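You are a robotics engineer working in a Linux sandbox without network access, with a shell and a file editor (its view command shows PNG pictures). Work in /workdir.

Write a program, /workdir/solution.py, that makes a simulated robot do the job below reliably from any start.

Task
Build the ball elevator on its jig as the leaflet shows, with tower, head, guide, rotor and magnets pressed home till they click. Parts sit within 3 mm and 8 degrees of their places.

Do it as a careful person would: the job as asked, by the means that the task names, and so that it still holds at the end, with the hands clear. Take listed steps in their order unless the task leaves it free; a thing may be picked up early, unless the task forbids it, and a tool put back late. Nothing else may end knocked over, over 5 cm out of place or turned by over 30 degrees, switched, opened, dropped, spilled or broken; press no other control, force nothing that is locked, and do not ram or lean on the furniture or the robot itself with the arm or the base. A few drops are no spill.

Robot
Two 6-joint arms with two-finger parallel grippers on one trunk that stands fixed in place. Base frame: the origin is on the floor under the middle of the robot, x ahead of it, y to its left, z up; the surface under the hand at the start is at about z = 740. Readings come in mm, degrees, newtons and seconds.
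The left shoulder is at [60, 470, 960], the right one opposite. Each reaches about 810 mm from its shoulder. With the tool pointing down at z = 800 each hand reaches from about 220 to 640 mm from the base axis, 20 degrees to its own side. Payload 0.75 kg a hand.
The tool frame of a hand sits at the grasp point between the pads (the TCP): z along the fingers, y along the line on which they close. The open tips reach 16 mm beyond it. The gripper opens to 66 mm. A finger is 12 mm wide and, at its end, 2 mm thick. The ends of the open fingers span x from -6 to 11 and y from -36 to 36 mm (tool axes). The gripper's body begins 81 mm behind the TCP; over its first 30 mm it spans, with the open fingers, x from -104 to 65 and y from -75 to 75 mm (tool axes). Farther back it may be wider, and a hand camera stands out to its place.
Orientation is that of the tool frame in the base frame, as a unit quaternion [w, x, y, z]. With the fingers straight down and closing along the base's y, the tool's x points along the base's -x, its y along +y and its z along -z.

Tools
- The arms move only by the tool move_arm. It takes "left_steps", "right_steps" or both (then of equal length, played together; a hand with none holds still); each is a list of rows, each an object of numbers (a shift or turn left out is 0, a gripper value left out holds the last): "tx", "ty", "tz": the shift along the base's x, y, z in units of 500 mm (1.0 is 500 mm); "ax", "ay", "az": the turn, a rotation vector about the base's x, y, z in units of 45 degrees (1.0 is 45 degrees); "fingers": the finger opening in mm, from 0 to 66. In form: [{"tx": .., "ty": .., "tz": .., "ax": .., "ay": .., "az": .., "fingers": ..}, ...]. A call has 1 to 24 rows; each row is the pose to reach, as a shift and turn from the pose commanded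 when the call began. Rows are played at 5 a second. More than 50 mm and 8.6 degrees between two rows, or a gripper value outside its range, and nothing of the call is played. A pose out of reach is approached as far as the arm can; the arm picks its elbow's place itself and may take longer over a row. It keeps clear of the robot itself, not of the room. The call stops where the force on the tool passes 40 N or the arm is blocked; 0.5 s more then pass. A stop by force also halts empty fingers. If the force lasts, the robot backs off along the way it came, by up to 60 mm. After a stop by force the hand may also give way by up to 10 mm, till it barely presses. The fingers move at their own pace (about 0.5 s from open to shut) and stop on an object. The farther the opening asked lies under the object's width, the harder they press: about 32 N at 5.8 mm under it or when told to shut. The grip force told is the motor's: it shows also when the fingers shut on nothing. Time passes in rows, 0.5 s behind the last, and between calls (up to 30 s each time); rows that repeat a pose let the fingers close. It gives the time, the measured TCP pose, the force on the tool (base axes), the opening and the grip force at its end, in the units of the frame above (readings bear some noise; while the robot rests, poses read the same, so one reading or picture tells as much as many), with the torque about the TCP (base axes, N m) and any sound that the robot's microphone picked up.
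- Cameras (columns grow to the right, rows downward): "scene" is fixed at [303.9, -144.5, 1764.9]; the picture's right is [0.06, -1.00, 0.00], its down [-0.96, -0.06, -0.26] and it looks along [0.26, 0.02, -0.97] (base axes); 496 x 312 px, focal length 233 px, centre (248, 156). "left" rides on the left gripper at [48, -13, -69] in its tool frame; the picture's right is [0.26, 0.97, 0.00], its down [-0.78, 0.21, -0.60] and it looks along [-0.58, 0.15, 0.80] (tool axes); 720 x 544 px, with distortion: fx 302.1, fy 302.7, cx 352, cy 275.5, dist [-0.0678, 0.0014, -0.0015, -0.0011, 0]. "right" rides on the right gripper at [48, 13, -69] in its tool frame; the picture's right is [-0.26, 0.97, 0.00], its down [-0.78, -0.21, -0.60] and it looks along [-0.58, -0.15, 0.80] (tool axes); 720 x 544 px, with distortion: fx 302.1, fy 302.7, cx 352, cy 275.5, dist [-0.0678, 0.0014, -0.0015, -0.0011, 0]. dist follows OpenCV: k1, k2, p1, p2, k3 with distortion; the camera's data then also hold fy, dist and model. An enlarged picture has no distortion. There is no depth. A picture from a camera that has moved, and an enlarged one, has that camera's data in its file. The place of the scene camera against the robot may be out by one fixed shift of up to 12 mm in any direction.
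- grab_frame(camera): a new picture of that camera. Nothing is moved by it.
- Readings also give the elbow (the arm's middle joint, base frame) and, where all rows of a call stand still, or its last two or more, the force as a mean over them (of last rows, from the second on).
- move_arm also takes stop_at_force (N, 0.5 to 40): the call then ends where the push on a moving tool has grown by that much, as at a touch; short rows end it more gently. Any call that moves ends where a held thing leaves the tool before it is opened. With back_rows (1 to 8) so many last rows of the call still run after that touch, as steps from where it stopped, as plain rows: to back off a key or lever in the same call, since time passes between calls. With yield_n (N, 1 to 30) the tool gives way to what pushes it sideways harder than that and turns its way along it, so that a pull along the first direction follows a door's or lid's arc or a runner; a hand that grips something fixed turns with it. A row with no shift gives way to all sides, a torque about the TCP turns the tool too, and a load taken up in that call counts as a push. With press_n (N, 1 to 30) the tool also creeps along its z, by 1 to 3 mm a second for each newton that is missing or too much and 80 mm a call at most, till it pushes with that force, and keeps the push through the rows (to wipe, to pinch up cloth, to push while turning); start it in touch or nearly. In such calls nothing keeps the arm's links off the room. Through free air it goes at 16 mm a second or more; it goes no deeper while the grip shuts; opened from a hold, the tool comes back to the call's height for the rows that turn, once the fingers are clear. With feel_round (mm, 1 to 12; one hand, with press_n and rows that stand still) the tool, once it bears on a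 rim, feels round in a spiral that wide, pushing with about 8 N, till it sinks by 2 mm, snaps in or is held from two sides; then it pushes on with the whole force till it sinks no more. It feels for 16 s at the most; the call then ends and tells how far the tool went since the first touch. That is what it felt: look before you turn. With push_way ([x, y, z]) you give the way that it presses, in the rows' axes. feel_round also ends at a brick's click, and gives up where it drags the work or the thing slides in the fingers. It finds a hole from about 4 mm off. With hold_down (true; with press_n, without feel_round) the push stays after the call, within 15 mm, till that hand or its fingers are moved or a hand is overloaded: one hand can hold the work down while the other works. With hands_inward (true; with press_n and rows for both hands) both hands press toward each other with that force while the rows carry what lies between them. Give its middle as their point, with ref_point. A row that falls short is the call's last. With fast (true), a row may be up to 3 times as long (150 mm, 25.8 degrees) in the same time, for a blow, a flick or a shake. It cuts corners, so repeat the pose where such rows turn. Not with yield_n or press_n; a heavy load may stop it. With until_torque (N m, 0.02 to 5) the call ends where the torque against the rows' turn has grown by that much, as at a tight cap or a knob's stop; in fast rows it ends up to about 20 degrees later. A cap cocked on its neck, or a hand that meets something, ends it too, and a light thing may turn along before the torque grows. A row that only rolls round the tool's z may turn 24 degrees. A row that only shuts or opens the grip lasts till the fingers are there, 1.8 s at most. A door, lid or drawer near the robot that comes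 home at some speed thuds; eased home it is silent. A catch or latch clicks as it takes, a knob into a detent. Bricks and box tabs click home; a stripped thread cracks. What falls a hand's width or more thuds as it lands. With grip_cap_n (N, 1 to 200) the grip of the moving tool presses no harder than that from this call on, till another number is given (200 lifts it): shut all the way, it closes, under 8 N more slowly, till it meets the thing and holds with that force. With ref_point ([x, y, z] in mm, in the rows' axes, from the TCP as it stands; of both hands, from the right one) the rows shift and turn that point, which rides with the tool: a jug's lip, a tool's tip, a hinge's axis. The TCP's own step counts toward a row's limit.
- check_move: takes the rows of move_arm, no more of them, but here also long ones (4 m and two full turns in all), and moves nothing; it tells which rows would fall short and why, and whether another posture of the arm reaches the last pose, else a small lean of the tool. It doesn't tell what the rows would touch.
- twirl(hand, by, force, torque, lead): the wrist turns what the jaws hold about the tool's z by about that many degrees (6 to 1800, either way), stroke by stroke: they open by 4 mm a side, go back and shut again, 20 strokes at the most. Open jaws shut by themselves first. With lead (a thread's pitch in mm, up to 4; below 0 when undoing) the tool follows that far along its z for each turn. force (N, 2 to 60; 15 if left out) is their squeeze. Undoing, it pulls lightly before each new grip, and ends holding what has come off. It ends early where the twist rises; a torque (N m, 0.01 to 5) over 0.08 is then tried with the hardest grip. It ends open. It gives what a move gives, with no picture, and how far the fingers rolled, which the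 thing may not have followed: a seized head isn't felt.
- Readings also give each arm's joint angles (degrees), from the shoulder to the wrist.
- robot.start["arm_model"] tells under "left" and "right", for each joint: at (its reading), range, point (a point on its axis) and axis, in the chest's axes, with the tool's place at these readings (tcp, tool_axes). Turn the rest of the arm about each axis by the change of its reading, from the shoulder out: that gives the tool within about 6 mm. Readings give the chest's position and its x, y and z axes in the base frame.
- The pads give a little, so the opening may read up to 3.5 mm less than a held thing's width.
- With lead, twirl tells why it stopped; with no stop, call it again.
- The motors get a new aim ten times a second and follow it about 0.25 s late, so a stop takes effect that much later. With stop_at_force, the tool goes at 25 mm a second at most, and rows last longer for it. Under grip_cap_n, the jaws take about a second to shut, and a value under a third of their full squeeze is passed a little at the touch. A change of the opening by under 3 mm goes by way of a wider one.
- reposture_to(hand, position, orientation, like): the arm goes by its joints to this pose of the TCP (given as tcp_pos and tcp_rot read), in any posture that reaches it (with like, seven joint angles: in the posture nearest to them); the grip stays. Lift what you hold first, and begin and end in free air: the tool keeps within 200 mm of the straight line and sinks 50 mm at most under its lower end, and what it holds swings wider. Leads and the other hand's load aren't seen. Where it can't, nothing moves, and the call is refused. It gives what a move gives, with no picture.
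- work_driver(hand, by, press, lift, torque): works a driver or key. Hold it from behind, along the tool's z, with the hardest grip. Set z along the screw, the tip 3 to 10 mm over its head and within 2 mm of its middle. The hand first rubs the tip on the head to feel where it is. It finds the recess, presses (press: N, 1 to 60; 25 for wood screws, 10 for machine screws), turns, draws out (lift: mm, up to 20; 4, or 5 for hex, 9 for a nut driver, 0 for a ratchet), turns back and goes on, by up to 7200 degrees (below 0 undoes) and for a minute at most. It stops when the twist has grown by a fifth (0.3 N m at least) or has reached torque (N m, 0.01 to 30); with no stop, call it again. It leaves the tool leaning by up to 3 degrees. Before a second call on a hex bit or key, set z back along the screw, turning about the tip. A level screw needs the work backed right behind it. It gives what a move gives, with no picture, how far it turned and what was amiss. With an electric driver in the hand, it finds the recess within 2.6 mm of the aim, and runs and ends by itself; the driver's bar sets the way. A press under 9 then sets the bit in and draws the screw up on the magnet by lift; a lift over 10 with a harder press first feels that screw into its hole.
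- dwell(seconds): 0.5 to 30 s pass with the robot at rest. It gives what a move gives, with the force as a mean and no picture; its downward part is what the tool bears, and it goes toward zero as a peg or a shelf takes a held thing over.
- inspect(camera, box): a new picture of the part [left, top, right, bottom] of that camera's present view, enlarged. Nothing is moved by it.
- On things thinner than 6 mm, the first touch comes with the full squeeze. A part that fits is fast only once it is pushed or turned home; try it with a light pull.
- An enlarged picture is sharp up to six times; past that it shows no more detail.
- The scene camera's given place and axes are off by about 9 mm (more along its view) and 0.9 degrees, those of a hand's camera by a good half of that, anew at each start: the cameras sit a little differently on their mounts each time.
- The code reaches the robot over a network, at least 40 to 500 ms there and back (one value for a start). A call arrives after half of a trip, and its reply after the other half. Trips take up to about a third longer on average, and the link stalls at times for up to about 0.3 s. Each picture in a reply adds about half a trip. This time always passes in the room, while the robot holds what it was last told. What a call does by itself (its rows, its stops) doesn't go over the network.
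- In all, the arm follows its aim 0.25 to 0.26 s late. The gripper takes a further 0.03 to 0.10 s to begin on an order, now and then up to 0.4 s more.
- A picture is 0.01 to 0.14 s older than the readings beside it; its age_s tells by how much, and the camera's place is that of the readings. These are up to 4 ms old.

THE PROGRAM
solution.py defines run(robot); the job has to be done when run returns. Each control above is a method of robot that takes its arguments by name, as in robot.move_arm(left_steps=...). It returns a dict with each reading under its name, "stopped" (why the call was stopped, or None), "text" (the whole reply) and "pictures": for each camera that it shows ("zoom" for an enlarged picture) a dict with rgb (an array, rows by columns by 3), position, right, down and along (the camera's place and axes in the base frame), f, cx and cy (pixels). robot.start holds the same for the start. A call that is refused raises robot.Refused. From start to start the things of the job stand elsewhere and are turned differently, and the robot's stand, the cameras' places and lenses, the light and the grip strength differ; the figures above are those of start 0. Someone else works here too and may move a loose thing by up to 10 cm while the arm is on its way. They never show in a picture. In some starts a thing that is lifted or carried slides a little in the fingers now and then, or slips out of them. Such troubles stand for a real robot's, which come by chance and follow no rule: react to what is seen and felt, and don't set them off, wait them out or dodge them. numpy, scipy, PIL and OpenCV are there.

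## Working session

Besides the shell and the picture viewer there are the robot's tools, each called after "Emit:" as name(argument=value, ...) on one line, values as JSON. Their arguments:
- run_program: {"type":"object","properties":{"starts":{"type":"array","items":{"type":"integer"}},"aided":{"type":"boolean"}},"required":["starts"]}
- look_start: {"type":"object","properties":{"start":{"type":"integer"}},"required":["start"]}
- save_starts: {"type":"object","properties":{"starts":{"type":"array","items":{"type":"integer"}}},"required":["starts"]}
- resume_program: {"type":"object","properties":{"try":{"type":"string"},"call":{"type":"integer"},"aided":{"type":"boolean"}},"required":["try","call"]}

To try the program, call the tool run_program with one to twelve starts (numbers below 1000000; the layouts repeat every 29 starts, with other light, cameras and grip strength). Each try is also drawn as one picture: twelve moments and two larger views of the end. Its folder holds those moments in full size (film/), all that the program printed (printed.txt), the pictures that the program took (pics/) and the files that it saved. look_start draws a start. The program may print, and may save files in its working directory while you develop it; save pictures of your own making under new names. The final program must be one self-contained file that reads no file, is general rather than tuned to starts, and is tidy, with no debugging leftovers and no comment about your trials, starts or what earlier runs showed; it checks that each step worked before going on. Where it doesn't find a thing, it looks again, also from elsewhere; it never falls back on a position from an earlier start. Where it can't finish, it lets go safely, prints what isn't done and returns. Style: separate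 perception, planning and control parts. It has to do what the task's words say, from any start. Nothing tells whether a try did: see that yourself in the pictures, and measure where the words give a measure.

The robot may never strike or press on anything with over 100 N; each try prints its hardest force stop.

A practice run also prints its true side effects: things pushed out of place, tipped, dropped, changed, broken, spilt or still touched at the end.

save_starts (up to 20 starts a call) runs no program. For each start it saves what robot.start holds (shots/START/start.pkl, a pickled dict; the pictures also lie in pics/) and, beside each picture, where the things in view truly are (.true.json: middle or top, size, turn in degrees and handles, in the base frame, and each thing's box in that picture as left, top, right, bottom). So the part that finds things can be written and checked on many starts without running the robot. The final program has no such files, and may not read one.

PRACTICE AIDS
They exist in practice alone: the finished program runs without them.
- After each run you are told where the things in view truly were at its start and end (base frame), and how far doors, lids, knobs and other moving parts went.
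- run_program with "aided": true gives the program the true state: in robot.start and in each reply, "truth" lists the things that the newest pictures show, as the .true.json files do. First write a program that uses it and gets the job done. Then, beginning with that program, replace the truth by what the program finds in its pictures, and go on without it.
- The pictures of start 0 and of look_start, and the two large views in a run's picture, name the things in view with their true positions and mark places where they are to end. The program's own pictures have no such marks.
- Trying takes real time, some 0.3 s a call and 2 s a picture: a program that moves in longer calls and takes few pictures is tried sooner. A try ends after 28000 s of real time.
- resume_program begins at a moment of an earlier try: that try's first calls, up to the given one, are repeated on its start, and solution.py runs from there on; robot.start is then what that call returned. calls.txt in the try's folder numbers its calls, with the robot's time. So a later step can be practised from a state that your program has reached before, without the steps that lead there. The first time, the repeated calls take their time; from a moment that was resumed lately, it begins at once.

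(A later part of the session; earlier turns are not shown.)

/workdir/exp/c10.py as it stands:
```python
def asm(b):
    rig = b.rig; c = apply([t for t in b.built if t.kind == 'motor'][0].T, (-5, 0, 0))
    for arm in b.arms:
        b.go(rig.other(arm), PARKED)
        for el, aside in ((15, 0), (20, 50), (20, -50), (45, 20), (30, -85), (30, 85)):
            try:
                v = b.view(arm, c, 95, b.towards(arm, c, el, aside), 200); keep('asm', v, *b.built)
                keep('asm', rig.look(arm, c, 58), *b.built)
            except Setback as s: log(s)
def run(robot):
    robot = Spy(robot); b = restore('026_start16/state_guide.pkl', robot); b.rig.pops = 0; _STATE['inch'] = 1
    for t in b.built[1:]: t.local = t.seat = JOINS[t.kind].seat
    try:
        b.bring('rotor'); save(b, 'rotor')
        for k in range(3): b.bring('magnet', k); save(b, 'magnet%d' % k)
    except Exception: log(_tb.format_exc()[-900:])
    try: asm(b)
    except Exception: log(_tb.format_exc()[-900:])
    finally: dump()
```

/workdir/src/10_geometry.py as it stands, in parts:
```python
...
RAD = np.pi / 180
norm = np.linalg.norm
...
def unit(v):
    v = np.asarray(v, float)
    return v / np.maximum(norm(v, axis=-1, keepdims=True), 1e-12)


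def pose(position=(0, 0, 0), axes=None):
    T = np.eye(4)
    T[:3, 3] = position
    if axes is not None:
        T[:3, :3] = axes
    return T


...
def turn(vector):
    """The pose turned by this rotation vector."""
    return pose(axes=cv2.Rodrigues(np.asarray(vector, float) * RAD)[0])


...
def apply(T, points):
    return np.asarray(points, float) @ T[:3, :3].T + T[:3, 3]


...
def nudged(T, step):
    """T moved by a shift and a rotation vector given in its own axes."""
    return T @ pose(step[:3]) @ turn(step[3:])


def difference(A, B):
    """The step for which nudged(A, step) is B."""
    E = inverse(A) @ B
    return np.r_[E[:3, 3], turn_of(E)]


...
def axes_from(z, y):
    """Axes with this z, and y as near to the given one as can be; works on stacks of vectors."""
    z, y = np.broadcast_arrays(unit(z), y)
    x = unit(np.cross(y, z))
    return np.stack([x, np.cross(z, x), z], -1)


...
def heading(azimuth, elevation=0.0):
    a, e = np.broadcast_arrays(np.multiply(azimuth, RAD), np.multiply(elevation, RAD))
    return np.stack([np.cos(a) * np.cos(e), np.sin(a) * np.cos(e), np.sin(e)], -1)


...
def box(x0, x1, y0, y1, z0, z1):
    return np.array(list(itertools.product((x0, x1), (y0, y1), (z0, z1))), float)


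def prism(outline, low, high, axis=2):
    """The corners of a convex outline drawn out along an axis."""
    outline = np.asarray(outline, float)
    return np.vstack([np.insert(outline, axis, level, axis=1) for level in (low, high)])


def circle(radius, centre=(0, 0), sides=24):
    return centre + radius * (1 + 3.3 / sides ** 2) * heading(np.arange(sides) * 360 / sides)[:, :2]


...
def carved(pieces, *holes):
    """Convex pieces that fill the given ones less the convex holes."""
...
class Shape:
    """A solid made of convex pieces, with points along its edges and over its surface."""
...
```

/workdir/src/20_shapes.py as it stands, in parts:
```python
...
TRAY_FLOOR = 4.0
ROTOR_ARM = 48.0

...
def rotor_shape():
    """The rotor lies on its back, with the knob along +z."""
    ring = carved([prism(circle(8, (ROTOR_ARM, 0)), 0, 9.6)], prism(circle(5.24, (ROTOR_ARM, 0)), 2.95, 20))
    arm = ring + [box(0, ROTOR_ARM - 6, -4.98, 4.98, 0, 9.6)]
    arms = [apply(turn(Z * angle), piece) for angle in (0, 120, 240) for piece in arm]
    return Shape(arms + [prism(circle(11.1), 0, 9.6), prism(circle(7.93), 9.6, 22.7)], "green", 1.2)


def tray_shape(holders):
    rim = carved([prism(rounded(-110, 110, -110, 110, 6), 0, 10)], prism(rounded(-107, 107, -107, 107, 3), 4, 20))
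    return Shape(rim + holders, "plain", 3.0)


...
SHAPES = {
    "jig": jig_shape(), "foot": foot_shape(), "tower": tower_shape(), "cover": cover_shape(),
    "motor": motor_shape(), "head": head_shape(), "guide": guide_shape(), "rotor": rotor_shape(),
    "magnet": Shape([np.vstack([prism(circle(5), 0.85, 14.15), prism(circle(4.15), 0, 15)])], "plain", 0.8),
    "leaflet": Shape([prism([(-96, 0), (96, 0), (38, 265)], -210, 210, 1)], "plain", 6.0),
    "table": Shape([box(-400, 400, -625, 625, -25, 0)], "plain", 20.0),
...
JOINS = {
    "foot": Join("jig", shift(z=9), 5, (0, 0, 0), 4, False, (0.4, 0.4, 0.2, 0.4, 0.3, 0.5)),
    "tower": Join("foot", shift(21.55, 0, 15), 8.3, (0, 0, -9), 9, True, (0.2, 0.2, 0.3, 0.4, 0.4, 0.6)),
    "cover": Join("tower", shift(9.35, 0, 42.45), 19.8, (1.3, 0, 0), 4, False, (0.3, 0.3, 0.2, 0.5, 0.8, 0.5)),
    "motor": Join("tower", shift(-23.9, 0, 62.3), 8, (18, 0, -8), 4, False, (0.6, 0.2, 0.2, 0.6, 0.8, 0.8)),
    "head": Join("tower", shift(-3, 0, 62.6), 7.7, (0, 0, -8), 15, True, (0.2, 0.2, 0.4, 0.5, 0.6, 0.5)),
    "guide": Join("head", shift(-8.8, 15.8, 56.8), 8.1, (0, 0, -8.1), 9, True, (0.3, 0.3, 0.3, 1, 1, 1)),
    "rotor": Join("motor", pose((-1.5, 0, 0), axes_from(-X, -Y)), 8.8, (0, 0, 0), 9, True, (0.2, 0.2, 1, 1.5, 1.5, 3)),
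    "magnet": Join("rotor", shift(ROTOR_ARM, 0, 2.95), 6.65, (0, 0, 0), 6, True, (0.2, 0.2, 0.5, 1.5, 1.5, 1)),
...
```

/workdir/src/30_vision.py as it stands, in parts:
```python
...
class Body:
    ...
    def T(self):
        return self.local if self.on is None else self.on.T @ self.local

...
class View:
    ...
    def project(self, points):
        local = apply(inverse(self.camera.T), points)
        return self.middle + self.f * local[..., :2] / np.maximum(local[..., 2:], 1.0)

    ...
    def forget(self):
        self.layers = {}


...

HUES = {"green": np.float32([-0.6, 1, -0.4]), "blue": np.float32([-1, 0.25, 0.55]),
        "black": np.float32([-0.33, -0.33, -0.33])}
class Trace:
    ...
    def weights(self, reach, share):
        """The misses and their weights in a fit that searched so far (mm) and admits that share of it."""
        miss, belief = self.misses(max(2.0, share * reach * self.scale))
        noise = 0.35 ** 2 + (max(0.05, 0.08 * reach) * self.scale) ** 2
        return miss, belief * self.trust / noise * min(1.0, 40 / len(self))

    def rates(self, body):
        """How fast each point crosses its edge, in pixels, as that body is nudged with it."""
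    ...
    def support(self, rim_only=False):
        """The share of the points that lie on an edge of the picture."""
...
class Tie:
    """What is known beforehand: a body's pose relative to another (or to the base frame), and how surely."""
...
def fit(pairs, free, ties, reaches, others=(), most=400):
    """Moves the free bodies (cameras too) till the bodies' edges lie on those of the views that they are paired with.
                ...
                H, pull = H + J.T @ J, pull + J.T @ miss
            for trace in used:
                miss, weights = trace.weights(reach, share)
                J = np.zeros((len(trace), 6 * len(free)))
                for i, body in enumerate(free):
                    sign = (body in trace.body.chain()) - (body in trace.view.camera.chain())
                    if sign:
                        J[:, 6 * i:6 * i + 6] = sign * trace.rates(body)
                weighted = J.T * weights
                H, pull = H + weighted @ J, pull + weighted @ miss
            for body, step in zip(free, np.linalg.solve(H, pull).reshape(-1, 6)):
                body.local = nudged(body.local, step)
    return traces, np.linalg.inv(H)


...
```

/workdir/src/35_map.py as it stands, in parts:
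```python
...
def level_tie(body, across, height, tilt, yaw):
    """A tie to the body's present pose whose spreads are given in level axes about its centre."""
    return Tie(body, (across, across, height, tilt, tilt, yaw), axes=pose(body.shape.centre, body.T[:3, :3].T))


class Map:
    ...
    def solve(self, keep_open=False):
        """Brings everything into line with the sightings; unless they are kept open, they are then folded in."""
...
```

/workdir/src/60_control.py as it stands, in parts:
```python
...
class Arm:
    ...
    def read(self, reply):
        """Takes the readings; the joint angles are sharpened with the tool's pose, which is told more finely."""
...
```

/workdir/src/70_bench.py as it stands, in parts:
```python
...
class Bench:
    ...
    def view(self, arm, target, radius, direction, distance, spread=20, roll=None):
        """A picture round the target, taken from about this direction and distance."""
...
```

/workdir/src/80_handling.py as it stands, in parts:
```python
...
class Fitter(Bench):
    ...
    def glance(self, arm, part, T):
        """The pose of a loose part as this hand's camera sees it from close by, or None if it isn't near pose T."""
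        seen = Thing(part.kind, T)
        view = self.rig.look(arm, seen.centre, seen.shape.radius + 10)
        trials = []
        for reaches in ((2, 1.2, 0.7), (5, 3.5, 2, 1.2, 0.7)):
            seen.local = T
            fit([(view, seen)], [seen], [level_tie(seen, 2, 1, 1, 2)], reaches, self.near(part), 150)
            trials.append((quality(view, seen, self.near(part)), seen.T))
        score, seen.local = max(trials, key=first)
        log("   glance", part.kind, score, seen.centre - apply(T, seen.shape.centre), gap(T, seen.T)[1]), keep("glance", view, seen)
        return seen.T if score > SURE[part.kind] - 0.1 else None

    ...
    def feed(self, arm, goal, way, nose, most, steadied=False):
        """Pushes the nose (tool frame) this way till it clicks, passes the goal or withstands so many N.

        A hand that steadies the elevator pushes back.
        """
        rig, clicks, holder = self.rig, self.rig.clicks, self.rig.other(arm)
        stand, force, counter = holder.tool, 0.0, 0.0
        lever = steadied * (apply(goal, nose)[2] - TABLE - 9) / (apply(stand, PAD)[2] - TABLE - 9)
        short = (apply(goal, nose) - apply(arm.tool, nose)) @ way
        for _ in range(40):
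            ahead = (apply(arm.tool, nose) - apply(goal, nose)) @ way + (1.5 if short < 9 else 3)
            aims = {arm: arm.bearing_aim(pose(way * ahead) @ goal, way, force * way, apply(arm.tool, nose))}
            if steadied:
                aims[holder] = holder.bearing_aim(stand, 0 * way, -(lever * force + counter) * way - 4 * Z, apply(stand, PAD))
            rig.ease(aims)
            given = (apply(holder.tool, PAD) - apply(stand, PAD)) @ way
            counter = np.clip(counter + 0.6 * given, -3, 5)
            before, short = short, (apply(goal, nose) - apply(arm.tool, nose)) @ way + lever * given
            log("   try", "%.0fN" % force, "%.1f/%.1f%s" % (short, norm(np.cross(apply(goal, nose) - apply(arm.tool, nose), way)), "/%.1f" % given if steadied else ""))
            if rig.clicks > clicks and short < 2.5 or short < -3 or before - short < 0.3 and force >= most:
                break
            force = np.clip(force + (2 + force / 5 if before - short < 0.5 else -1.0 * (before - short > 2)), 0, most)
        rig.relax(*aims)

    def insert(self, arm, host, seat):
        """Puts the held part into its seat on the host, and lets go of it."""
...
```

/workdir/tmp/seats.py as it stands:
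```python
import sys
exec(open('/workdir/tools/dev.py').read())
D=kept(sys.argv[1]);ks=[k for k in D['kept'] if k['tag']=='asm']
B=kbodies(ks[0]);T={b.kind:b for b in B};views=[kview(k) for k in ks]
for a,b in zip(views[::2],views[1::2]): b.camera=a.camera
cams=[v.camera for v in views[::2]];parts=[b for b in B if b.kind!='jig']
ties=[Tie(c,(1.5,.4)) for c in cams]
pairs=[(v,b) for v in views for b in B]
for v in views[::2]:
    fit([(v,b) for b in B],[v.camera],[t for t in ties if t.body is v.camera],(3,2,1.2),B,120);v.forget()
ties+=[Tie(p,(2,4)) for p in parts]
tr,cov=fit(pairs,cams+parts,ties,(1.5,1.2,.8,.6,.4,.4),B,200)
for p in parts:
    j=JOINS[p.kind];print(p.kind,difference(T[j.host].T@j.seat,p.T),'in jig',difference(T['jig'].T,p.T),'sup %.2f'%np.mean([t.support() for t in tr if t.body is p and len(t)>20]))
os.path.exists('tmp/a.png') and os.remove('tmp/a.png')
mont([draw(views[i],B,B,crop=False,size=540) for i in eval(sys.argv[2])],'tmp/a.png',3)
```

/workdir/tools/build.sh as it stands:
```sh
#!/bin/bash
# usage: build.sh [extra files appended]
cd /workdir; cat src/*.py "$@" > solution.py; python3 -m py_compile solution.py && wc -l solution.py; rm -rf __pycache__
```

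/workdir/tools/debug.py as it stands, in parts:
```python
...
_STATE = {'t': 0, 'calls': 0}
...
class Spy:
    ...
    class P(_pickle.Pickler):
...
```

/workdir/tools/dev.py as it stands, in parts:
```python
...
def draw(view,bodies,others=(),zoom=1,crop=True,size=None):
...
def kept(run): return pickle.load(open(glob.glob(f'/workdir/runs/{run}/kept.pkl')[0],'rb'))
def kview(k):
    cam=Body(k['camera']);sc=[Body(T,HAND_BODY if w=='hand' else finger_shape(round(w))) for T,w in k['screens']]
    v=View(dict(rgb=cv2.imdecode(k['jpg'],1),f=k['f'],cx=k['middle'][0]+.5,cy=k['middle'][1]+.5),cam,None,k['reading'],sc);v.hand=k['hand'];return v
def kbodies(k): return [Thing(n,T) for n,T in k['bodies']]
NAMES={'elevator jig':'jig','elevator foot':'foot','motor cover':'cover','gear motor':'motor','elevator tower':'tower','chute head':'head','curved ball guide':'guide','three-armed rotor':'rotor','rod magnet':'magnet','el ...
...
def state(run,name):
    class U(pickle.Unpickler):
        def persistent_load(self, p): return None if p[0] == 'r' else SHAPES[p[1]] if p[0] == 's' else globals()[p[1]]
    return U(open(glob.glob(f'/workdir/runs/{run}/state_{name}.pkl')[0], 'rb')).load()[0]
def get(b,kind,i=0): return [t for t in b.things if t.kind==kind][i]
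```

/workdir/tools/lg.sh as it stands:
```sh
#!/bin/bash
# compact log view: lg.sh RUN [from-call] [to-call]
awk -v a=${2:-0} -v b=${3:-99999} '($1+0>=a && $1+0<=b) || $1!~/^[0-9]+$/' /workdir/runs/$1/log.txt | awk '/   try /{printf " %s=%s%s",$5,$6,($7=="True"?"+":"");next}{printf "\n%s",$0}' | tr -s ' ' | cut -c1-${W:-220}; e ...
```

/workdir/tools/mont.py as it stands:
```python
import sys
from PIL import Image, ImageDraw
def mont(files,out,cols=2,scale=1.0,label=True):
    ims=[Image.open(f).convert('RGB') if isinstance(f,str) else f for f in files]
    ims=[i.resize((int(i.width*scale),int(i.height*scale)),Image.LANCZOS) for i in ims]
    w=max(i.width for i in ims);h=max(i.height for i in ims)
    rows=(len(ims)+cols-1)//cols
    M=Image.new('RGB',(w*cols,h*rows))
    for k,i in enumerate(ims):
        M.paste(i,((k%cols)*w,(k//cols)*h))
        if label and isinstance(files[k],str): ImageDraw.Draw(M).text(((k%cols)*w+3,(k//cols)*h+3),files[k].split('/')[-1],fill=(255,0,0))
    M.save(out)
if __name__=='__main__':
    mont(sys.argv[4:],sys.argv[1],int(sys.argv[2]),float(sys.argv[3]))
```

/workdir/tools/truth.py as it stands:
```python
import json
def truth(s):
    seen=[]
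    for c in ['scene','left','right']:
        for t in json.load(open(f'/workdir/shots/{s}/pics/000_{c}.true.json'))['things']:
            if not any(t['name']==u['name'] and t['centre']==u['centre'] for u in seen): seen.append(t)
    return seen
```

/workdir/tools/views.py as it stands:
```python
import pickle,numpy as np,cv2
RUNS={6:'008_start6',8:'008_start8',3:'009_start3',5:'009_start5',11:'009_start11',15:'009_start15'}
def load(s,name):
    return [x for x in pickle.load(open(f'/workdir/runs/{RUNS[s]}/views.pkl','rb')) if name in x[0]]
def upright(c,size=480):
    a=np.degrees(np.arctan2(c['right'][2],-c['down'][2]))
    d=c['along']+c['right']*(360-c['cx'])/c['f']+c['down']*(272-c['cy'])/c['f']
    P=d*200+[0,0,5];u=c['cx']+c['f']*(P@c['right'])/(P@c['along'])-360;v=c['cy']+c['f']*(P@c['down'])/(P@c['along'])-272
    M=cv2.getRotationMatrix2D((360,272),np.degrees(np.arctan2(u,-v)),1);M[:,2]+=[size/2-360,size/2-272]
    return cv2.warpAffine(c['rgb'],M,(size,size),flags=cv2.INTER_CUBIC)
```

```bash
cd /workdir && export OMP_NUM_THREADS=1; W=300 tools/lg.sh 033_start16 596 | grep -v '\^\^' ; python3 tmp/seats.py 033_start16 "(1,3,5,9,11,15)"
```

```text
 597 1016 2 hold rotor 0.92 14.40 [ 0.02 0.07 0.05 0.1 0.3 -0.01]
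 599 1016 2 line up [ 0.71 0.04 -0.69] in hand [ 0. -0. 0. 0. 0.1 0. ] mo0=55 ro0=94 mo1=59 ro1=93
 602 1020 3 line up [ 0.64 0.59 -0.53] in hand [-0. 0. -0. -0. 0. 0.1] mo0=60 ro0=93 mo1=68 ro1=92
 603 1022 3 inch [-0.52 0.46 1.48 -0.42 0.63 -0.05] want [ 0.3 0. 0. 0.67 -0.5 -0.39] got [ 0.26 -0.01 -0.04 0.96 -0.47 -0.69] F [ 0.2 0.8 -0.2] t=2.50
 604 1024 3 inch [-0.79 -0.25 0.62 -0.39 0.68 -0.12] want [ 0.23 0. 0. 0. -0.36 0.1 ] got [ 0.13 0.01 -0. 0. -0.1 -0. ] F [-2. 0.7 -0.6] t=1.60
 605 1025 3 inch [-0.41 -0.37 -0.73 -0.56 1.08 0.42] want [ 0.1 0. 0. 0. -0.25 0.13] got [ 0.21 0.02 -0.09 -0.3 -0.5 0.9 ] F [-0.9 1.7 -1. ] t=1.90
 606 1026 3 inch [-0.55 -0.29 -0.75 -0.58 1.07 0.41] want [ 0. 0. 0. 0.17 0. -0.56] got [ 0. -0. -0.02 0. -0.01 -0. ] F [-1.7 0.7 -0.1] t=1.80
 607 1027 3 inch [-0.52 0.55 -0.58 -0.81 1.18 -0.63] want [ 0. 0. 0. 0.13 0. -0.68] got [ 0. -0.05 0.01 -0. -0.27 -1. ] F [-2.2 0.9 -0.7] t=2.70
 608 1028 3 inch [-1.23 -0.36 -0.74 -0.5 0.98 -0.05] want [0. 0. 0. 0. 0.21 0.44] got [-0. 0.05 -0.08 -0.01 0.38 0.6 ] F [-2.5 1. -1.2] t=1.40
 609 1030 3 inch [-1.58 -0.28 -0.74 -0.51 0.95 -0.08] want [0. 0. 0. 0. 0. 0.05] got [ 0.01 -0.01 -0.03 0.01 -0. -0. ] F [-0.9 1.2 0. ] t=1.80
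 610 1031 3 inch [-1.79 -0.19 -0.72 -0.53 0.93 -0.1 ] want [ 0. 0. 0. -0.12 0. 0.32] got [ 0. -0.01 -0.02 0.01 -0.01 0. ] F [-0.5 0.6 -0.2] t=2.10
 611 1032 3 inch [-0.49 -1.1 -0.66 -0.26 1.41 0.22] want [ 0. 0. 0. -0.23 0. 0.4 ] got [ 0.01 -0.03 -0.03 -0.79 0. 0.9 ] F [-1.4 1.3 -0.9] t=2.80
 612 1033 3 inch [-0.9 0.08 0.17 -0.4 1.25 -0.33] want [-0.05 0. 0. 0.21 0. -0.35] got [-0.12 -0.02 -0.03 0.18 0.04 -0.7 ] F [-1.9 1.2 0. ] t=1.50 e=[0.2,0.8,0.1] e=[-0.6,0.1,-1.8] 0N=4.7/2.6/0.1 0N=3.2/2.5/0.1 0N=1.8/2.2/0.1 0N=0.1/2.2/-0.0 0N=-0.6/2.6/0.0 >>=SNAP 0N=-1.6/2.5/-0.0
 622 1044 3 hold rotor 0.91 14.40 [-0.03 -0.02 0.04 -0.08 0.03 -0.02]
 624 1044 3 line up [ 0.66 0.28 -0.89] in hand [ 0. -0. 0. 0.1 0.1 0.1] mo0=55 ro0=93 mo1=72 ro1=92
 624 1044 3 FED rotor [-0.84 1.2 -1.59 -0.53 -0.78 -0.19] 1 0
 630 1052 3 SAVED rotor
 630 1052 4 route magnet 3.85 0.75 3.09 best [0.68 inf] [3.09 inf]
 630 1052 4 PICK magnet left [-0.17 0. -0.98] [0. 1. 0.] 10
 633 1059 4 glance magnet 0.82 [-0.77 0.29 1.79] 9.08
 633 1059 4 ecent call last):
 File "solution.py", line 2473, in run
 for k in range(3): b.bring('magnet', k); save(b, 'magnet%d' % k)
 File "solution.py", line 2414, in bring
 self.pick(arm, part, twist, route.holds.tools[index], route.holds.widths[index])
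 File "solution.py", line 2201, in pick
 rig, in_hand = self.rig, self.seize(arm, part, twist, grasp, width)
 File "solution.py", line 2187, in seize
 rig.slide(arm, T @ grasp @ shift(z=-back), free=back > 0)
 File "solution.py", line 1890, in slide
 raise Setback("the %s arm can't go straight there" % arm.hand)
<run_path>.Setback: the left arm can't go straight there

motor [-0.07  0.39 -0.25  0.01 -2.07  0.27] in jig [-1.98  0.18 85.85  0.01 -2.13  0.85] sup 0.52
rotor [  -0.06    0.09   -0.26    0.14    0.22 -119.74] in jig [ -3.22   0.07  85.86 -47.58 -83.04  46.74] sup 0.70
guide [ 0.18  0.24  0.11 -0.19 -0.08  0.62] in jig [  9.88  16.07 143.67  -0.22  -0.58   0.69] sup 0.73
cover [ 0.17 -0.2   0.04 -0.16  0.51  0.06] in jig [31.54 -0.08 66.32 -0.18  0.46  0.64] sup 0.88
tower [ 0.02  0.08  0.05 -0.43 -0.46  0.68] in jig [22.05  0.02 23.82 -0.01 -0.05  0.58] sup 0.74
foot [ 0.37  0.09 -0.07  0.42  0.41 -0.1 ] in jig [ 0.37  0.09  8.93  0.42  0.41 -0.1 ] sup 0.77
head [ 0.02  0.    0.43 -0.02 -0.45 -0.51] in jig [19.01  0.   86.85 -0.03 -0.51  0.07] sup 0.73
```

View /workdir/tmp/a.png

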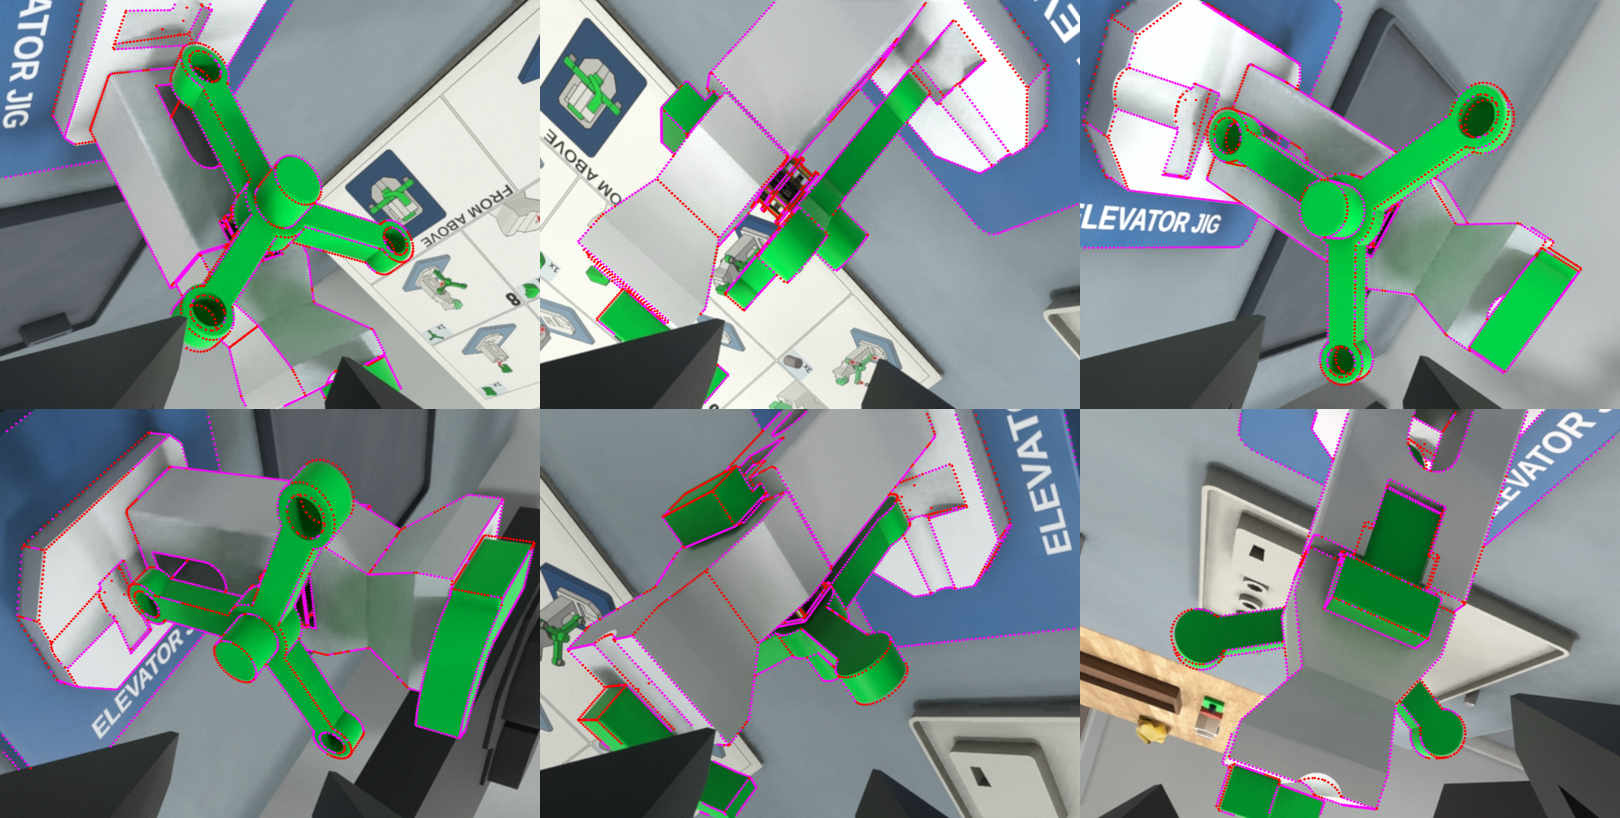

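```bash
cd /workdir && export OMP_NUM_THREADS=1; cat > tmp/t.py <<'E'
exec(open('/workdir/tools/dev.py').read())
D=kept('033_start16');ks=[k for k in D['kept'] if k['tag']=='asm']
B=kbodies(ks[0]);T={b.kind:b for b in B};views=[kview(k) for k in ks]
for a,b in zip(views[::2],views[1::2]): b.camera=a.camera
R=T['rotor'];B0=[b for b in B if b is not R]
cams=[v.camera for v in views[::2]];parts=[b for b in B0 if b.kind!='jig']
ties=[Tie(c,(1.5,.4)) for c in cams]
for v in views[::2]:
    fit([(v,b) for b in B0],[v.camera],[t for t in ties if t.body is v.camera],(3,2,1.2),B,120);v.forget()
fit([(v,b) for v in views for b in B0],cams+parts,ties+[Tie(p,(2,4)) for p in parts],(1.5,1.2,.8,.6,.4),B,200)
V=views[1::2]
for v in views[::2]: v.forget()
def shape(p):
    A,r,h,w,t,hub,kr,kh,fl=p
    ring = carved([prism(circle(r, (A, 0)), 0, t)], prism(circle(h, (A, 0)), fl, 20))
    arm = ring + [box(0, A - 6, -w, w, 0, t)]
    return Shape([apply(turn(Z * a), q) for a in (0, 120, 240) for q in arm] + [prism(circle(hub), 0, t), prism(circle(kr), t, kh)], "green", 1.2)
p=np.array([47.4,8,5.24,4.98,9.6,11.1,7.93,22.7,2.95])
for it in range(5):
    R.shape=shape(p);tr,_=fit([(v,R) for v in V],[R],[Tie(R,(2,4))],(1,.8),B,600);H=np.diag([1.]*15);g=np.zeros(15)
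    for t in tr:
        if len(t)<8: continue
        m,w=t.weights(.8,.8);P=t.points;ang=np.round(np.arctan2(P[:,1],P[:,0])/RAD/120)*120;u=heading(ang);s=heading(ang+90)
        d=P*(1,1,0)-u*p[0];rr=norm(d,axis=1);r0=norm(P[:,:2],axis=1);out=abs(rr-p[1])<.15;inn=abs(rr-p[2])<.15;rad=unit(P*(1,1,0))
        mv=[u*(out|inn)[:,None],unit(d)*out[:,None],unit(d)*inn[:,None],s*(np.sign((s*P).sum(1))*(~out&~inn&(r0>p[5]+.2)))[:,None],Z*(abs(P[:,2]-p[4])<.01)[:,None],rad*(abs(r0-p[5])<.15)[:,None],rad*(abs(r0-p[6])<.15)[:,None],Z*(abs(P[:,2]-p[7])<.01)[:,None],Z*(inn&(abs(P[:,2]-p[8])<.01))[:,None]]
        f=lambda Q:(t.view.project(apply(R.T,Q))*t.normals).sum(1)
        J=np.c_[np.array([(f(P+.01*q)-f(P))/.01 for q in mv]).T,t.rates(R)];H+=J.T*w@J;g+=J.T*w@m
    st=np.linalg.solve(H,g);p=p+st[:9];R.local=nudged(R.local,st[9:]);print(p,np.mean([t.support() for t in tr if len(t)>20]).round(3))
print(np.sqrt(np.diag(np.linalg.inv(H)))[:9], difference(T['motor'].T@JOINS['rotor'].seat,R.T))
k=[k for k in D['kept'] if k['tag']=='glance'][-1];b=state('033_start16','rotor')
print([ (t.centre,t.T[:3,2]) for t in b.things if t.kind=='magnet'], kbodies(k)[0].T[:3,2],k['reading'])
mont([draw(kview(k),kbodies(k),crop=False,size=600),draw(V[2],[R],B,crop=False,size=600)],'/workdir/tmp/a.png',2)
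E
python3 tmp/t.py
```

```text
[47.22  7.86  5.13  4.85  9.57 10.97  7.82 22.54  2.96] 0.763
[47.16  7.82  5.09  4.81  9.57 10.88  7.77 22.49  2.94] 0.924
[47.15  7.81  5.08  4.8   9.57 10.85  7.75 22.49  2.95] 0.934
[47.14  7.81  5.07  4.8   9.57 10.83  7.74 22.49  2.94] 0.935
[47.14  7.81  5.07  4.8   9.57 10.81  7.74 22.49  2.94] 0.936
[0.02 0.01 0.04 0.01 0.02 0.04 0.03 0.04 0.31] [   0.      0.17   -0.18    0.25   -0.05 -118.19]
[(array([638.72, 300.53, 747.62]), array([0., 0., 1.])), (array([317.26, 271.83, 747.62]), array([ 0., -0.,  1.])), (array([491.67, 372.57, 747.59]), array([-0.,  0.,  1.]))] [ 0.15 -0.05  0.99] [ 14.98  52.91  54.44   4.05  64.36 148.25]
```

View /workdir/tmp/a.png

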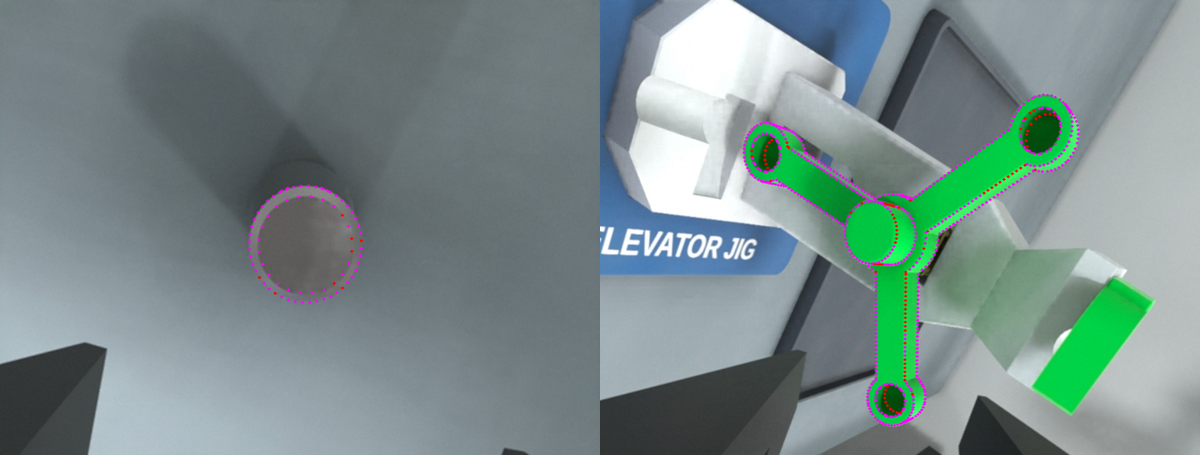

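```bash
cd /workdir && export OMP_NUM_THREADS=1; cat > tmp/t.py <<'E'
exec(open('/workdir/tools/dev.py').read())
import collections
S=collections.defaultdict(list)
for s in range(19):
    for t in truth(s):
        if t['name'] in NAMES: S[NAMES[t['name']]].append(tuple(t.get('size',())))
for k,v in S.items(): print(k,collections.Counter(v).most_common(3),SHAPES[k].high-SHAPES[k].low)
E
python3 tmp/t.py
```

```text
jig [((150.0, 110.0, 14.0), 19)] [150.  110.   11.5]
foot [((90.0, 58.0, 14.0), 19)] [90. 58. 14.]
cover [((10.0, 26.0, 34.0), 19)] [ 9.4 25.9 34. ]
motor [((16.0, 20.0, 44.0), 19)] [43.61 20.22 16.07]
tower [((29.0, 42.0, 72.0), 19)] [29.04 42.   71.6 ]
head [((36.0, 45.0, 65.0), 19)] [36.5 45.1 64.8]
guide [((40.0, 34.0, 21.0), 18)] [41.17 34.34 21.3 ]
rotor [((87.0, 98.0, 23.0), 19)] [88.09 99.23 22.7 ]
magnet [((10.0, 10.0, 15.0), 54)] [10.06 10.06 15.  ]
dark tray [((220.0, 220.0, 19.0), 19)] [220. 220.  19.]
white tray [((220.0, 220.0, 13.0), 19)] [220. 220.  13.]
leaflet [((420.0, 193.0, 265.0), 1)] [192. 420. 265.]
```

```bash
cd /workdir && export OMP_NUM_THREADS=1; cat > tmp/e.py <<'E'
import sys;sys.path.insert(0,'/workdir/tools');from ed import ed
ed('20','ROTOR_ARM = 48.0','ROTOR_ARM = 47.2',('    ring = carved([prism(circle(8, (ROTOR','\n\ndef tray_shape'),'''    ring = carved([prism(circle(7.85, (ROTOR_ARM, 0)), 0, 9.6)], prism(circle(5.1, (ROTOR_ARM, 0)), 2.95, 20))
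    arm = ring + [box(0, ROTOR_ARM - 6, -4.83, 4.83, 0, 9.6)]
    arms = [apply(turn(Z * angle), piece) for angle in (0, 120, 240) for piece in arm]
    return Shape(arms + [prism(circle(10.85), 0, 9.6), prism(circle(7.78), 9.6, 22.5)], "green", 1.2)
''','pose((-1.5, 0, 0), axes_from(-X, -Y)), 8.8, (0, 0, 0), 9, True, (0.2, 0.2, 1, 1.5, 1.5, 3)','pose((-1.3, 0, 0), axes_from(-X, -Y)), 9, (0, 0, 0), 6, True, (0.2, 0.2, 0.5, 0.5, 0.5, 3)',
'(0.6, 0.2, 0.2, 0.6, 0.8, 0.8)','(0.6, 0.3, 0.3, 0.6, 1.5, 0.8)')
ed('30','''                weighted = J.T * weights
''','''                rim = trace.rim * trace.scale
                weighted = (J.T - np.outer(J.T @ (weights * rim), rim) / (weights @ rim ** 2 + SWELL ** -2)) * weights
''','''HUES = {''','''SWELL = 0.05   # mm by which a whole outline may seem too wide or too narrow
HUES = {''')
ed('80','level_tie(seen, 2, 1, 1, 2)','level_tie(seen, 2, 0.7, seen.shape.radius / 60, 2)',
'''        stand, force, counter = holder.tool, 0.0, 0.0
''','''        stand, force, counter, trim = holder.tool, 0.0, 0.0, np.zeros(3)
''','pose(way * ahead) @ goal','pose(way * ahead + trim) @ goal',
'''            counter = np.clip(''','''            aside = np.cross(way, np.cross(apply(goal, nose) - apply(arm.tool, nose), way))
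            trim = np.clip(trim + 0.6 * unit(aside) * max(norm(aside) - 0.6, 0), -2.5, 2.5)
            counter = np.clip(''','norm(np.cross(apply(goal, nose) - apply(arm.tool, nose), way)), "/','norm(aside), "/')
ed('exp/c10.py',"; _STATE['inch'] = 1","","    try: asm(b)","    try: len(b.built) > 8 and asm(b)")
E
python3 tmp/e.py; tools/build.sh tools/debug.py exp/c10.py
```

```text
2481 solution.py
```

Emit:
resume_program(try="026_start16", call=567)

```text
start 16: the program ran to its end; ended at 1325 s after 285 calls; force stops 0; side effects: tall tower is still touched; tall magnet1 is still touched; picture: runs/034_start16/film.png
truly, at the start (base frame, mm): elevator jig middle [475.0, -5.0, 747.0], turned -90.0 degrees; elevator foot middle [621.0, -74.0, 747.0], turned 179.0 degrees; motor cover middle [389.0, -16.0, 745.0], turned -9.0 degrees; gear motor middle [487.0, -237.0, 752.0], turned -30.0 degrees; elevator tower middle [351.0, -404.0, 776.0], turned -88.0 degrees; chute head middle [405.0, -212.0, 776.0], turned -125.0 degrees; curved ball guide middle [393.0, 217.0, 753.0], turned 136.0 degrees; three-armed rotor middle [619.0, 142.0, 751.0], turned 158.0 degrees; rod magnet middle [316.0, 270.0, 747.0], turned -12.0 degrees; rod magnet middle [637.0, 296.0, 747.0], turned -39.0 degrees; rod magnet middle [491.0, 370.0, 747.0], turned 87.0 degrees; elevator parts tray middle [435.0, -240.0, 749.0], turned -90.0 degrees; rotor parts tray middle [435.0, 230.0, 746.0], turned -90.0 degrees
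truly, at the end (base frame, mm): elevator jig middle [475.0, -5.0, 747.0], turned -90.0 degrees; elevator foot middle [475.0, -6.0, 756.0], turned -90.0 degrees; motor cover middle [475.0, -41.0, 823.0], turned -89.0 degrees; gear motor middle [474.0, -13.0, 827.0], turned 91.0 degrees; elevator tower middle [474.0, -27.0, 791.0], turned -89.0 degrees; chute head middle [476.0, -20.0, 853.0], turned -90.0 degrees; curved ball guide middle [479.0, -3.0, 888.0], turned -89.0 degrees; three-armed rotor middle [474.0, 9.0, 811.0], turned 86.0 degrees; rod magnet middle [350.0, 432.0, 1076.0], turned -24.0 degrees; rod magnet middle [491.0, 370.0, 747.0], turned 87.0 degrees; elevator parts tray middle [435.0, -240.0, 749.0], turned -90.0 degrees; rotor parts tray middle [435.0, 230.0, 746.0], turned -90.0 degrees; ball elevator leaflet middle [818.0, -33.0, 873.0], turned -95.0 degrees
```

```bash
cd /workdir && export OMP_NUM_THREADS=1; W=420 tools/lg.sh 034_start16 600 | grep -v '\^\^'
```

```text
 e=[-0.1,0.5,-1.0] e=[0.1,0.6,-1.5] 0N=5.8/1.1/0.3 0N=4.2/0.6/0.3 0N=2.3/0.5/0.3 0N=1.2/0.9/0.3 >>=SNAP 0N=0.2/0.6/0.3
 608 1028 3 hold rotor 0.93 14.40 [-0.02 -0.01 0.03 -0.14 0.06 -0.03]
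 610 1028 4 line up [ 0.3 0.81 -1.1 ] in hand [ 0. -0. -0. -0. 0. 0.] mo0=56 ro0=93 mo1=79 ro1=93
 610 1028 4 FED rotor [ 0.34 -0.16 0.14 0.44 0.48 -0.39] 1 0
 616 1037 4 SAVED rotor
 616 1037 5 route magnet 3.85 0.75 3.09 best [0.68 inf] [3.09 inf]
 616 1037 5 PICK magnet left [-0.17 0. -0.98] [0. 1. 0.] 10
 619 1044 5 glance magnet 0.59 [ 0.24 -0.17 2.12] 0.01 t=1.10 t=2.20 t=0.80
 624 1050 5 glance magnet 0.69 [ 0.38 -0.17 0.95] 0.03 t=2.40 t=2.20 t=1.80 t=1.40
 631 1059 5 gripped magnet 8.50 10 [ 0.96 -0.51 -1.12 0.15 0.12 0.06]
 633 1062 5 hold magnet 0.96 8.50 [-0.82 -0.23 -0.26 1.93 -0.15 0.35]
 635 1071 5 STEADY tower 1.46 [-0.87 0. -0.5 ] [ 0. 0. 36.]
 638 1074 5 glance tower 0.60 [-0.53 -0.37 -0.4 ] 0.19 t=0.50
 641 1078 5 glance tower 0.59 [0.41 0.15 0.06] 0.65 t=1.70 t=0.70
 646 1085 5 gripped tower 41.40 42 [-0.15 -0.72 0.12 -0.06 -0.13 0.1 ]
 648 1086 6 hold magnet 0.94 8.50 [ 0.09 -0.01 0.01 -0.91 0.2 -0.14]
 650 1086 6 line up [ 0.04 -0.38 -0.99] in hand [ 0. -0. -0.2 -0.3 0.1 -0. ] ro0=96 ma0=64 ro1=98 ma1=93
 653 1090 6 line up [ 0.06 -0.69 -0.65] in hand [-0. 0.1 0.1 0.6 0. -0. ] ro0=95 ma0=82 ro1=98 ma1=90 t=3.00 t=2.00 t=6.20 t=5.30 t=2.70 t=1.60 t=1.20 t=2.60 t=1.60 t=1.80 e=[0.4,0.5,-0.2] e=[0.8,0.4,-0.5] e=[1.5,-1.0,-3.9] 0N=1.6/1.1/0.1 0N=1.5/1.2/0.1 >>=SNAP 2N=0.4/0.7/0.1
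 671 1111 7 hold magnet 0.80 8.50 [-1.61 0.46 1.84 -4.15 -6.66 -0.57]
 673 1111 7 line up [ 0.54 -1.02 -1.2 ] in hand [-1.4 -1.3 1.1 -5.1 4.7 0.2] ro0=94 ma0=73 ma1=89
 673 1111 7 FED magnet [ 0.3 -0.53 0.78 -0.57 -3.88 -1.26] 2 0
 679 1120 7 SAVED magnet0
 679 1120 8 route magnet 4.83 1.34 3.49 best [0.9 inf] [3.49 inf]
 679 1120 8 PICK magnet left [-0.5 0. -0.87] [0. 1. 0.] 10
 682 1128 8 glance magnet 0.99 [ 1.22 -0.46 2.09] 0.11
 684 1131 8 glance magnet 0.94 [-0.33 -0.37 0.45] 0.10 t=0.60
 688 1137 8 gripped magnet 8.50 10 [-0.43 -0.29 0.27 0.19 0.1 -0.29]
 690 1139 8 hold magnet 0.93 8.50 [-0.11 -0.12 -0.03 -1.8 -0.46 -1.09]
 692 1147 8 STEADY tower 1.46 [-0.87 0. -0.5 ] [ 0. 0. 36.]
 695 1149 8 glance tower 0.63 [-0.47 -0.23 0.39] 0.87 t=0.60
 698 1153 9 glance tower 0.59 [-0.03 0.15 -0.09] 0.42 t=0.90
 702 1159 9 gripped tower 41.40 42 [-1.06 0.14 -0.28 -0.05 0.14 0.08]
 704 1160 9 hold magnet 0.96 8.50 [-0.04 -0.02 0.03 1.16 -0.61 0.62]
 706 1160 9 line up [ 0.18 0.17 -0.88] in hand [ 0.2 0.4 0. 1.6 -0.6 0. ] ro0=87 ma0=59 ma1=91
 709 1164 10 line up [ 0.21 0.07 -1.13] in hand [-0.2 -0.5 -0.1 -1.9 0.8 0. ] ro0=89 ma0=76 ma1=92 t=6.40 t=1.50 t=2.90 t=2.30 t=2.30 t=3.50 t=3.50 t=0.90 e=[-0.7,0.3,0.3] e=[-0.6,0.3,-0.2] e=[0.2,1.2,-3.6] 0N=1.8/1.2/-0.0 0N=1.5/1.7/0.0 >>=SNAP 2N=1.0/1.4/0.0
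 725 1183 10 hold magnet 0.99 8.50 [-0.22 0.05 0.34 -1.13 -2.85 -0.7 ]
 727 1183 10 line up [ 0.29 0.31 -0.92] in hand [-0. 0.1 0. 0.3 0.2 0.1] ro0=90 ma0=83 ma1=92
 727 1183 10 FED magnet [ 0.12 0.46 1.58 2.6 -1.25 -0.34] 3 0 0N=1.1/1.6/-0.0 2N=0.7/1.7/-0.0 4N=-0.3/1.7/-0.0 4N=-1.0/1.6/0.1 4N=-1.6/2.1/0.1 4N=-1.9/2.3/0.1 7N=-2.8/2.9/0.1 7N=-3.7/3.1/-0.0
 737 1195 10 hold magnet 0.84 8.50 [ 2.31 -0.49 -3.54 -2.95 -5.07 -2.11]
 739 1195 11 line up [ 0.28 0.08 -0.99] in hand [ 0.1 -0. 0.2 -0.2 -0. -0. ] ro0=92 ma0=61 ma1=84
 739 1195 11 FED magnet [0.49 0.04 8.27 0.9 3.14 0.18] 3 0
 742 1198 11 line up [ 0.3 0.35 -1.12] in hand [-0.7 -0.5 1.6 -1.7 3.9 0. ] ro0=79 ma0=53 ma1=76 t=1.20 t=1.00 e=[-0.3,0.5,1.1] e=[-0.8,2.4,0.3] e=[-1.0,2.2,0.1] 0N=6.5/1.8/-0.0 2N=6.3/1.7/-0.1 4N=6.1/1.7/-0.1 7N=5.3/1.6/-0.1 7N=5.3/1.6/0.0 9N=5.3/1.6/0.2
 755 1214 11 hold magnet 0.76 8.50 [-0.35 0.28 0.2 -1.16 -1.97 -0.67]
 757 1214 12 line up [ 0.58 0.09 -1.2 ] in hand [-0.3 -0.7 0.2 -2.9 1.4 0.1] ro0=84 ma0=61 ma1=80
 757 1214 12 FED magnet [-0.23 -0.76 7.24 -0.44 2. 1.05] 3 0
 760 1217 12 line up [ 0.6 0.11 -1.21] in hand [-0.1 0.6 0.9 2.7 0.9 -0. ] ro0=91 ma0=72 ma1=67 t=2.70 t=2.20 t=2.10 t=2.40 t=2.70 t=2.60 t=2.60 t=2.90 t=3.10 t=3.30 e=[-0.2,0.8,1.4] e=[-0.4,1.7,0.9] e=[-0.5,3.4,-0.3] 0N=6.5/1.9/0.1 2N=6.4/1.9/-0.0 4N=6.2/1.7/-0.0 7N=5.5/1.4/0.0 7N=5.5/1.4/0.1 9N=5.6/1.3/0.2 >>=POP
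 781 1242 13 hold magnet 0.78 8.50 [-1.28 0.53 0.82 -1.25 -5.52 -1.86]
 783 1242 13 line up [ 0.3 0.21 -1.34] in hand [-1. -0.9 0.2 -3.5 4. 0.1] ro0=90 ma0=51 ma1=82
 783 1242 13 FED magnet [-0.11 -0.41 7.46 -4.39 1.92 2.84] 3 1
 786 1246 13 line up [ 0.42 0.12 -1.2 ] in hand [-0.2 0.3 1.3 1.9 1.6 -0. ] ro0=89 ma0=66 ma1=64 t=2.10 t=1.80 t=1.30 t=1.40 t=1.40 t=1.40 t=1.60 t=1.80 t=1.80 t=1.70 e=[-0.3,1.0,1.1] e=[-0.6,0.9,0.5] e=[-0.8,1.8,-0.1] 0N=6.5/1.2/0.0 2N=6.2/1.2/0.0 4N=6.1/1.6/0.1 7N=6.0/1.6/0.1 9N=6.0/1.5/0.2 >>=POP
 806 1269 14 hold magnet 0.75 8.50 [-1.02 0.19 1.08 0.31 -2.94 -0.76]
 808 1269 14 line up [ 0.49 -0. -1.25] in hand [-0.4 -0.9 0.3 -3.7 1.8 0.1] ro0=82 ma0=58 ma1=77
 808 1269 14 FED magnet [-0.56 -0.61 5.74 -3.69 -0.23 0.54] 3 2
 811 1273 15 line up [ 0.54 0.03 -1.25] in hand [-0.3 1.1 -4.8 2.4 0.6 -0. ] ro0=86 ma0=81 ma1=96 0N=1.2/0.9/-0.0 2N=0.2/1.9/0.0 2N=-0.1/2.0/0.0 4N=-0.6/1.8/-0.1 4N=-0.8/1.7/-0.1 7N=-1.3/2.0/0.0 7N=-1.4/2.1/0.1 9N=-1.4/2.1/0.2
 821 1285 15 hold magnet 0.82 8.50 [ 2.07 -0.49 -3.28 -1.31 -3.21 -0.72]
 823 1285 15 line up [ 0.44 0.37 -0.91] in hand [-0.2 -0.4 0.1 -1.4 0.9 0.1] ro0=82 ma0=62 ma1=84
 823 1285 15 FED magnet [-0.18 -0.2 6.01 1.51 2.62 -2.3 ] 3 2
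 826 1288 16 line up [ 0.41 0.16 -1.22] in hand [-0.1 -0.3 -3.9 -2.1 -0.1 0.1] ro0=96 ma0=74 ma1=90 0N=1.2/1.9/-0.0 0N=1.0/2.2/-0.1 2N=0.5/2.6/-0.0 4N=0.3/2.8/0.0 7N=0.3/2.7/0.1 9N=0.3/2.7/0.1
 834 1297 16 hold magnet 0.85 8.50 [ 1.99 -0.27 -3.06 -2.83 -1.16 -2.1 ]
 836 1297 17 line up [ 0.51 0.35 -1.04] in hand [ 0.1 -0. 0.3 -0.1 0. 0.1] ro0=71 ma0=59 ma1=84
 836 1297 17 FED magnet [-1.7 -0.24 0.17 3.2 -4.76 3.04] 3 2 0N=-0.1/3.2/-0.0 2N=-0.1/3.3/0.1 4N=-0.0/3.2/0.2 7N=-0.1/3.1/0.3 11N=-0.2/3.0/0.3 12N=-0.3/3.1/0.3
 844 1307 17 hold magnet 0.72 8.50 [ 1.14 -0.67 -3.6 -4.33 3.98 -1.38]
 846 1307 18 line up [-0.02 0.29 -1.2 ] in hand [ 0.1 0. 1.7 -2.2 0.1 -0. ] ro0=69 ma0=64 ma1=64
 846 1307 18 FED magnet [-0.09 0.14 5.52 3.97 7.21 -2.17] 3 2
 849 1311 18 line up [ 0.48 0.03 -0.83] in hand [-1.7 -0.2 -1.1 -1.1 2.5 -0.1] ro0=91 ma0=63 ma1=70
 850 1314 18 Traceback (most recent call last):
 File "solution.py", line 2477, in run
 for k in range(3): b.bring('magnet', k); save(b, 'magnet%d' % k)
 File "solution.py", line 2421, in bring
 return self.insert(arm, host, inverse(host.T) @ goal)
 File "solution.py", line 2397, in insert
 raise Setback("the %s didn't go in" % part.kind)
<run_path>.Setback: the magnet didn't go in
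 >>=POP
 852 1325 23 Traceback (most recent call last):
 File "solution.py", line 2479, in run
 try: len(b.built) > 8 and asm(b)
 File "solution.py", line 2466, in asm
 b.go(rig.other(arm), PARKED)
 File "solution.py", line 1968, in go
 raise Setback("no free way for the %s arm" % arm.hand)
<run_path>.Setback: no free way for the right arm
```

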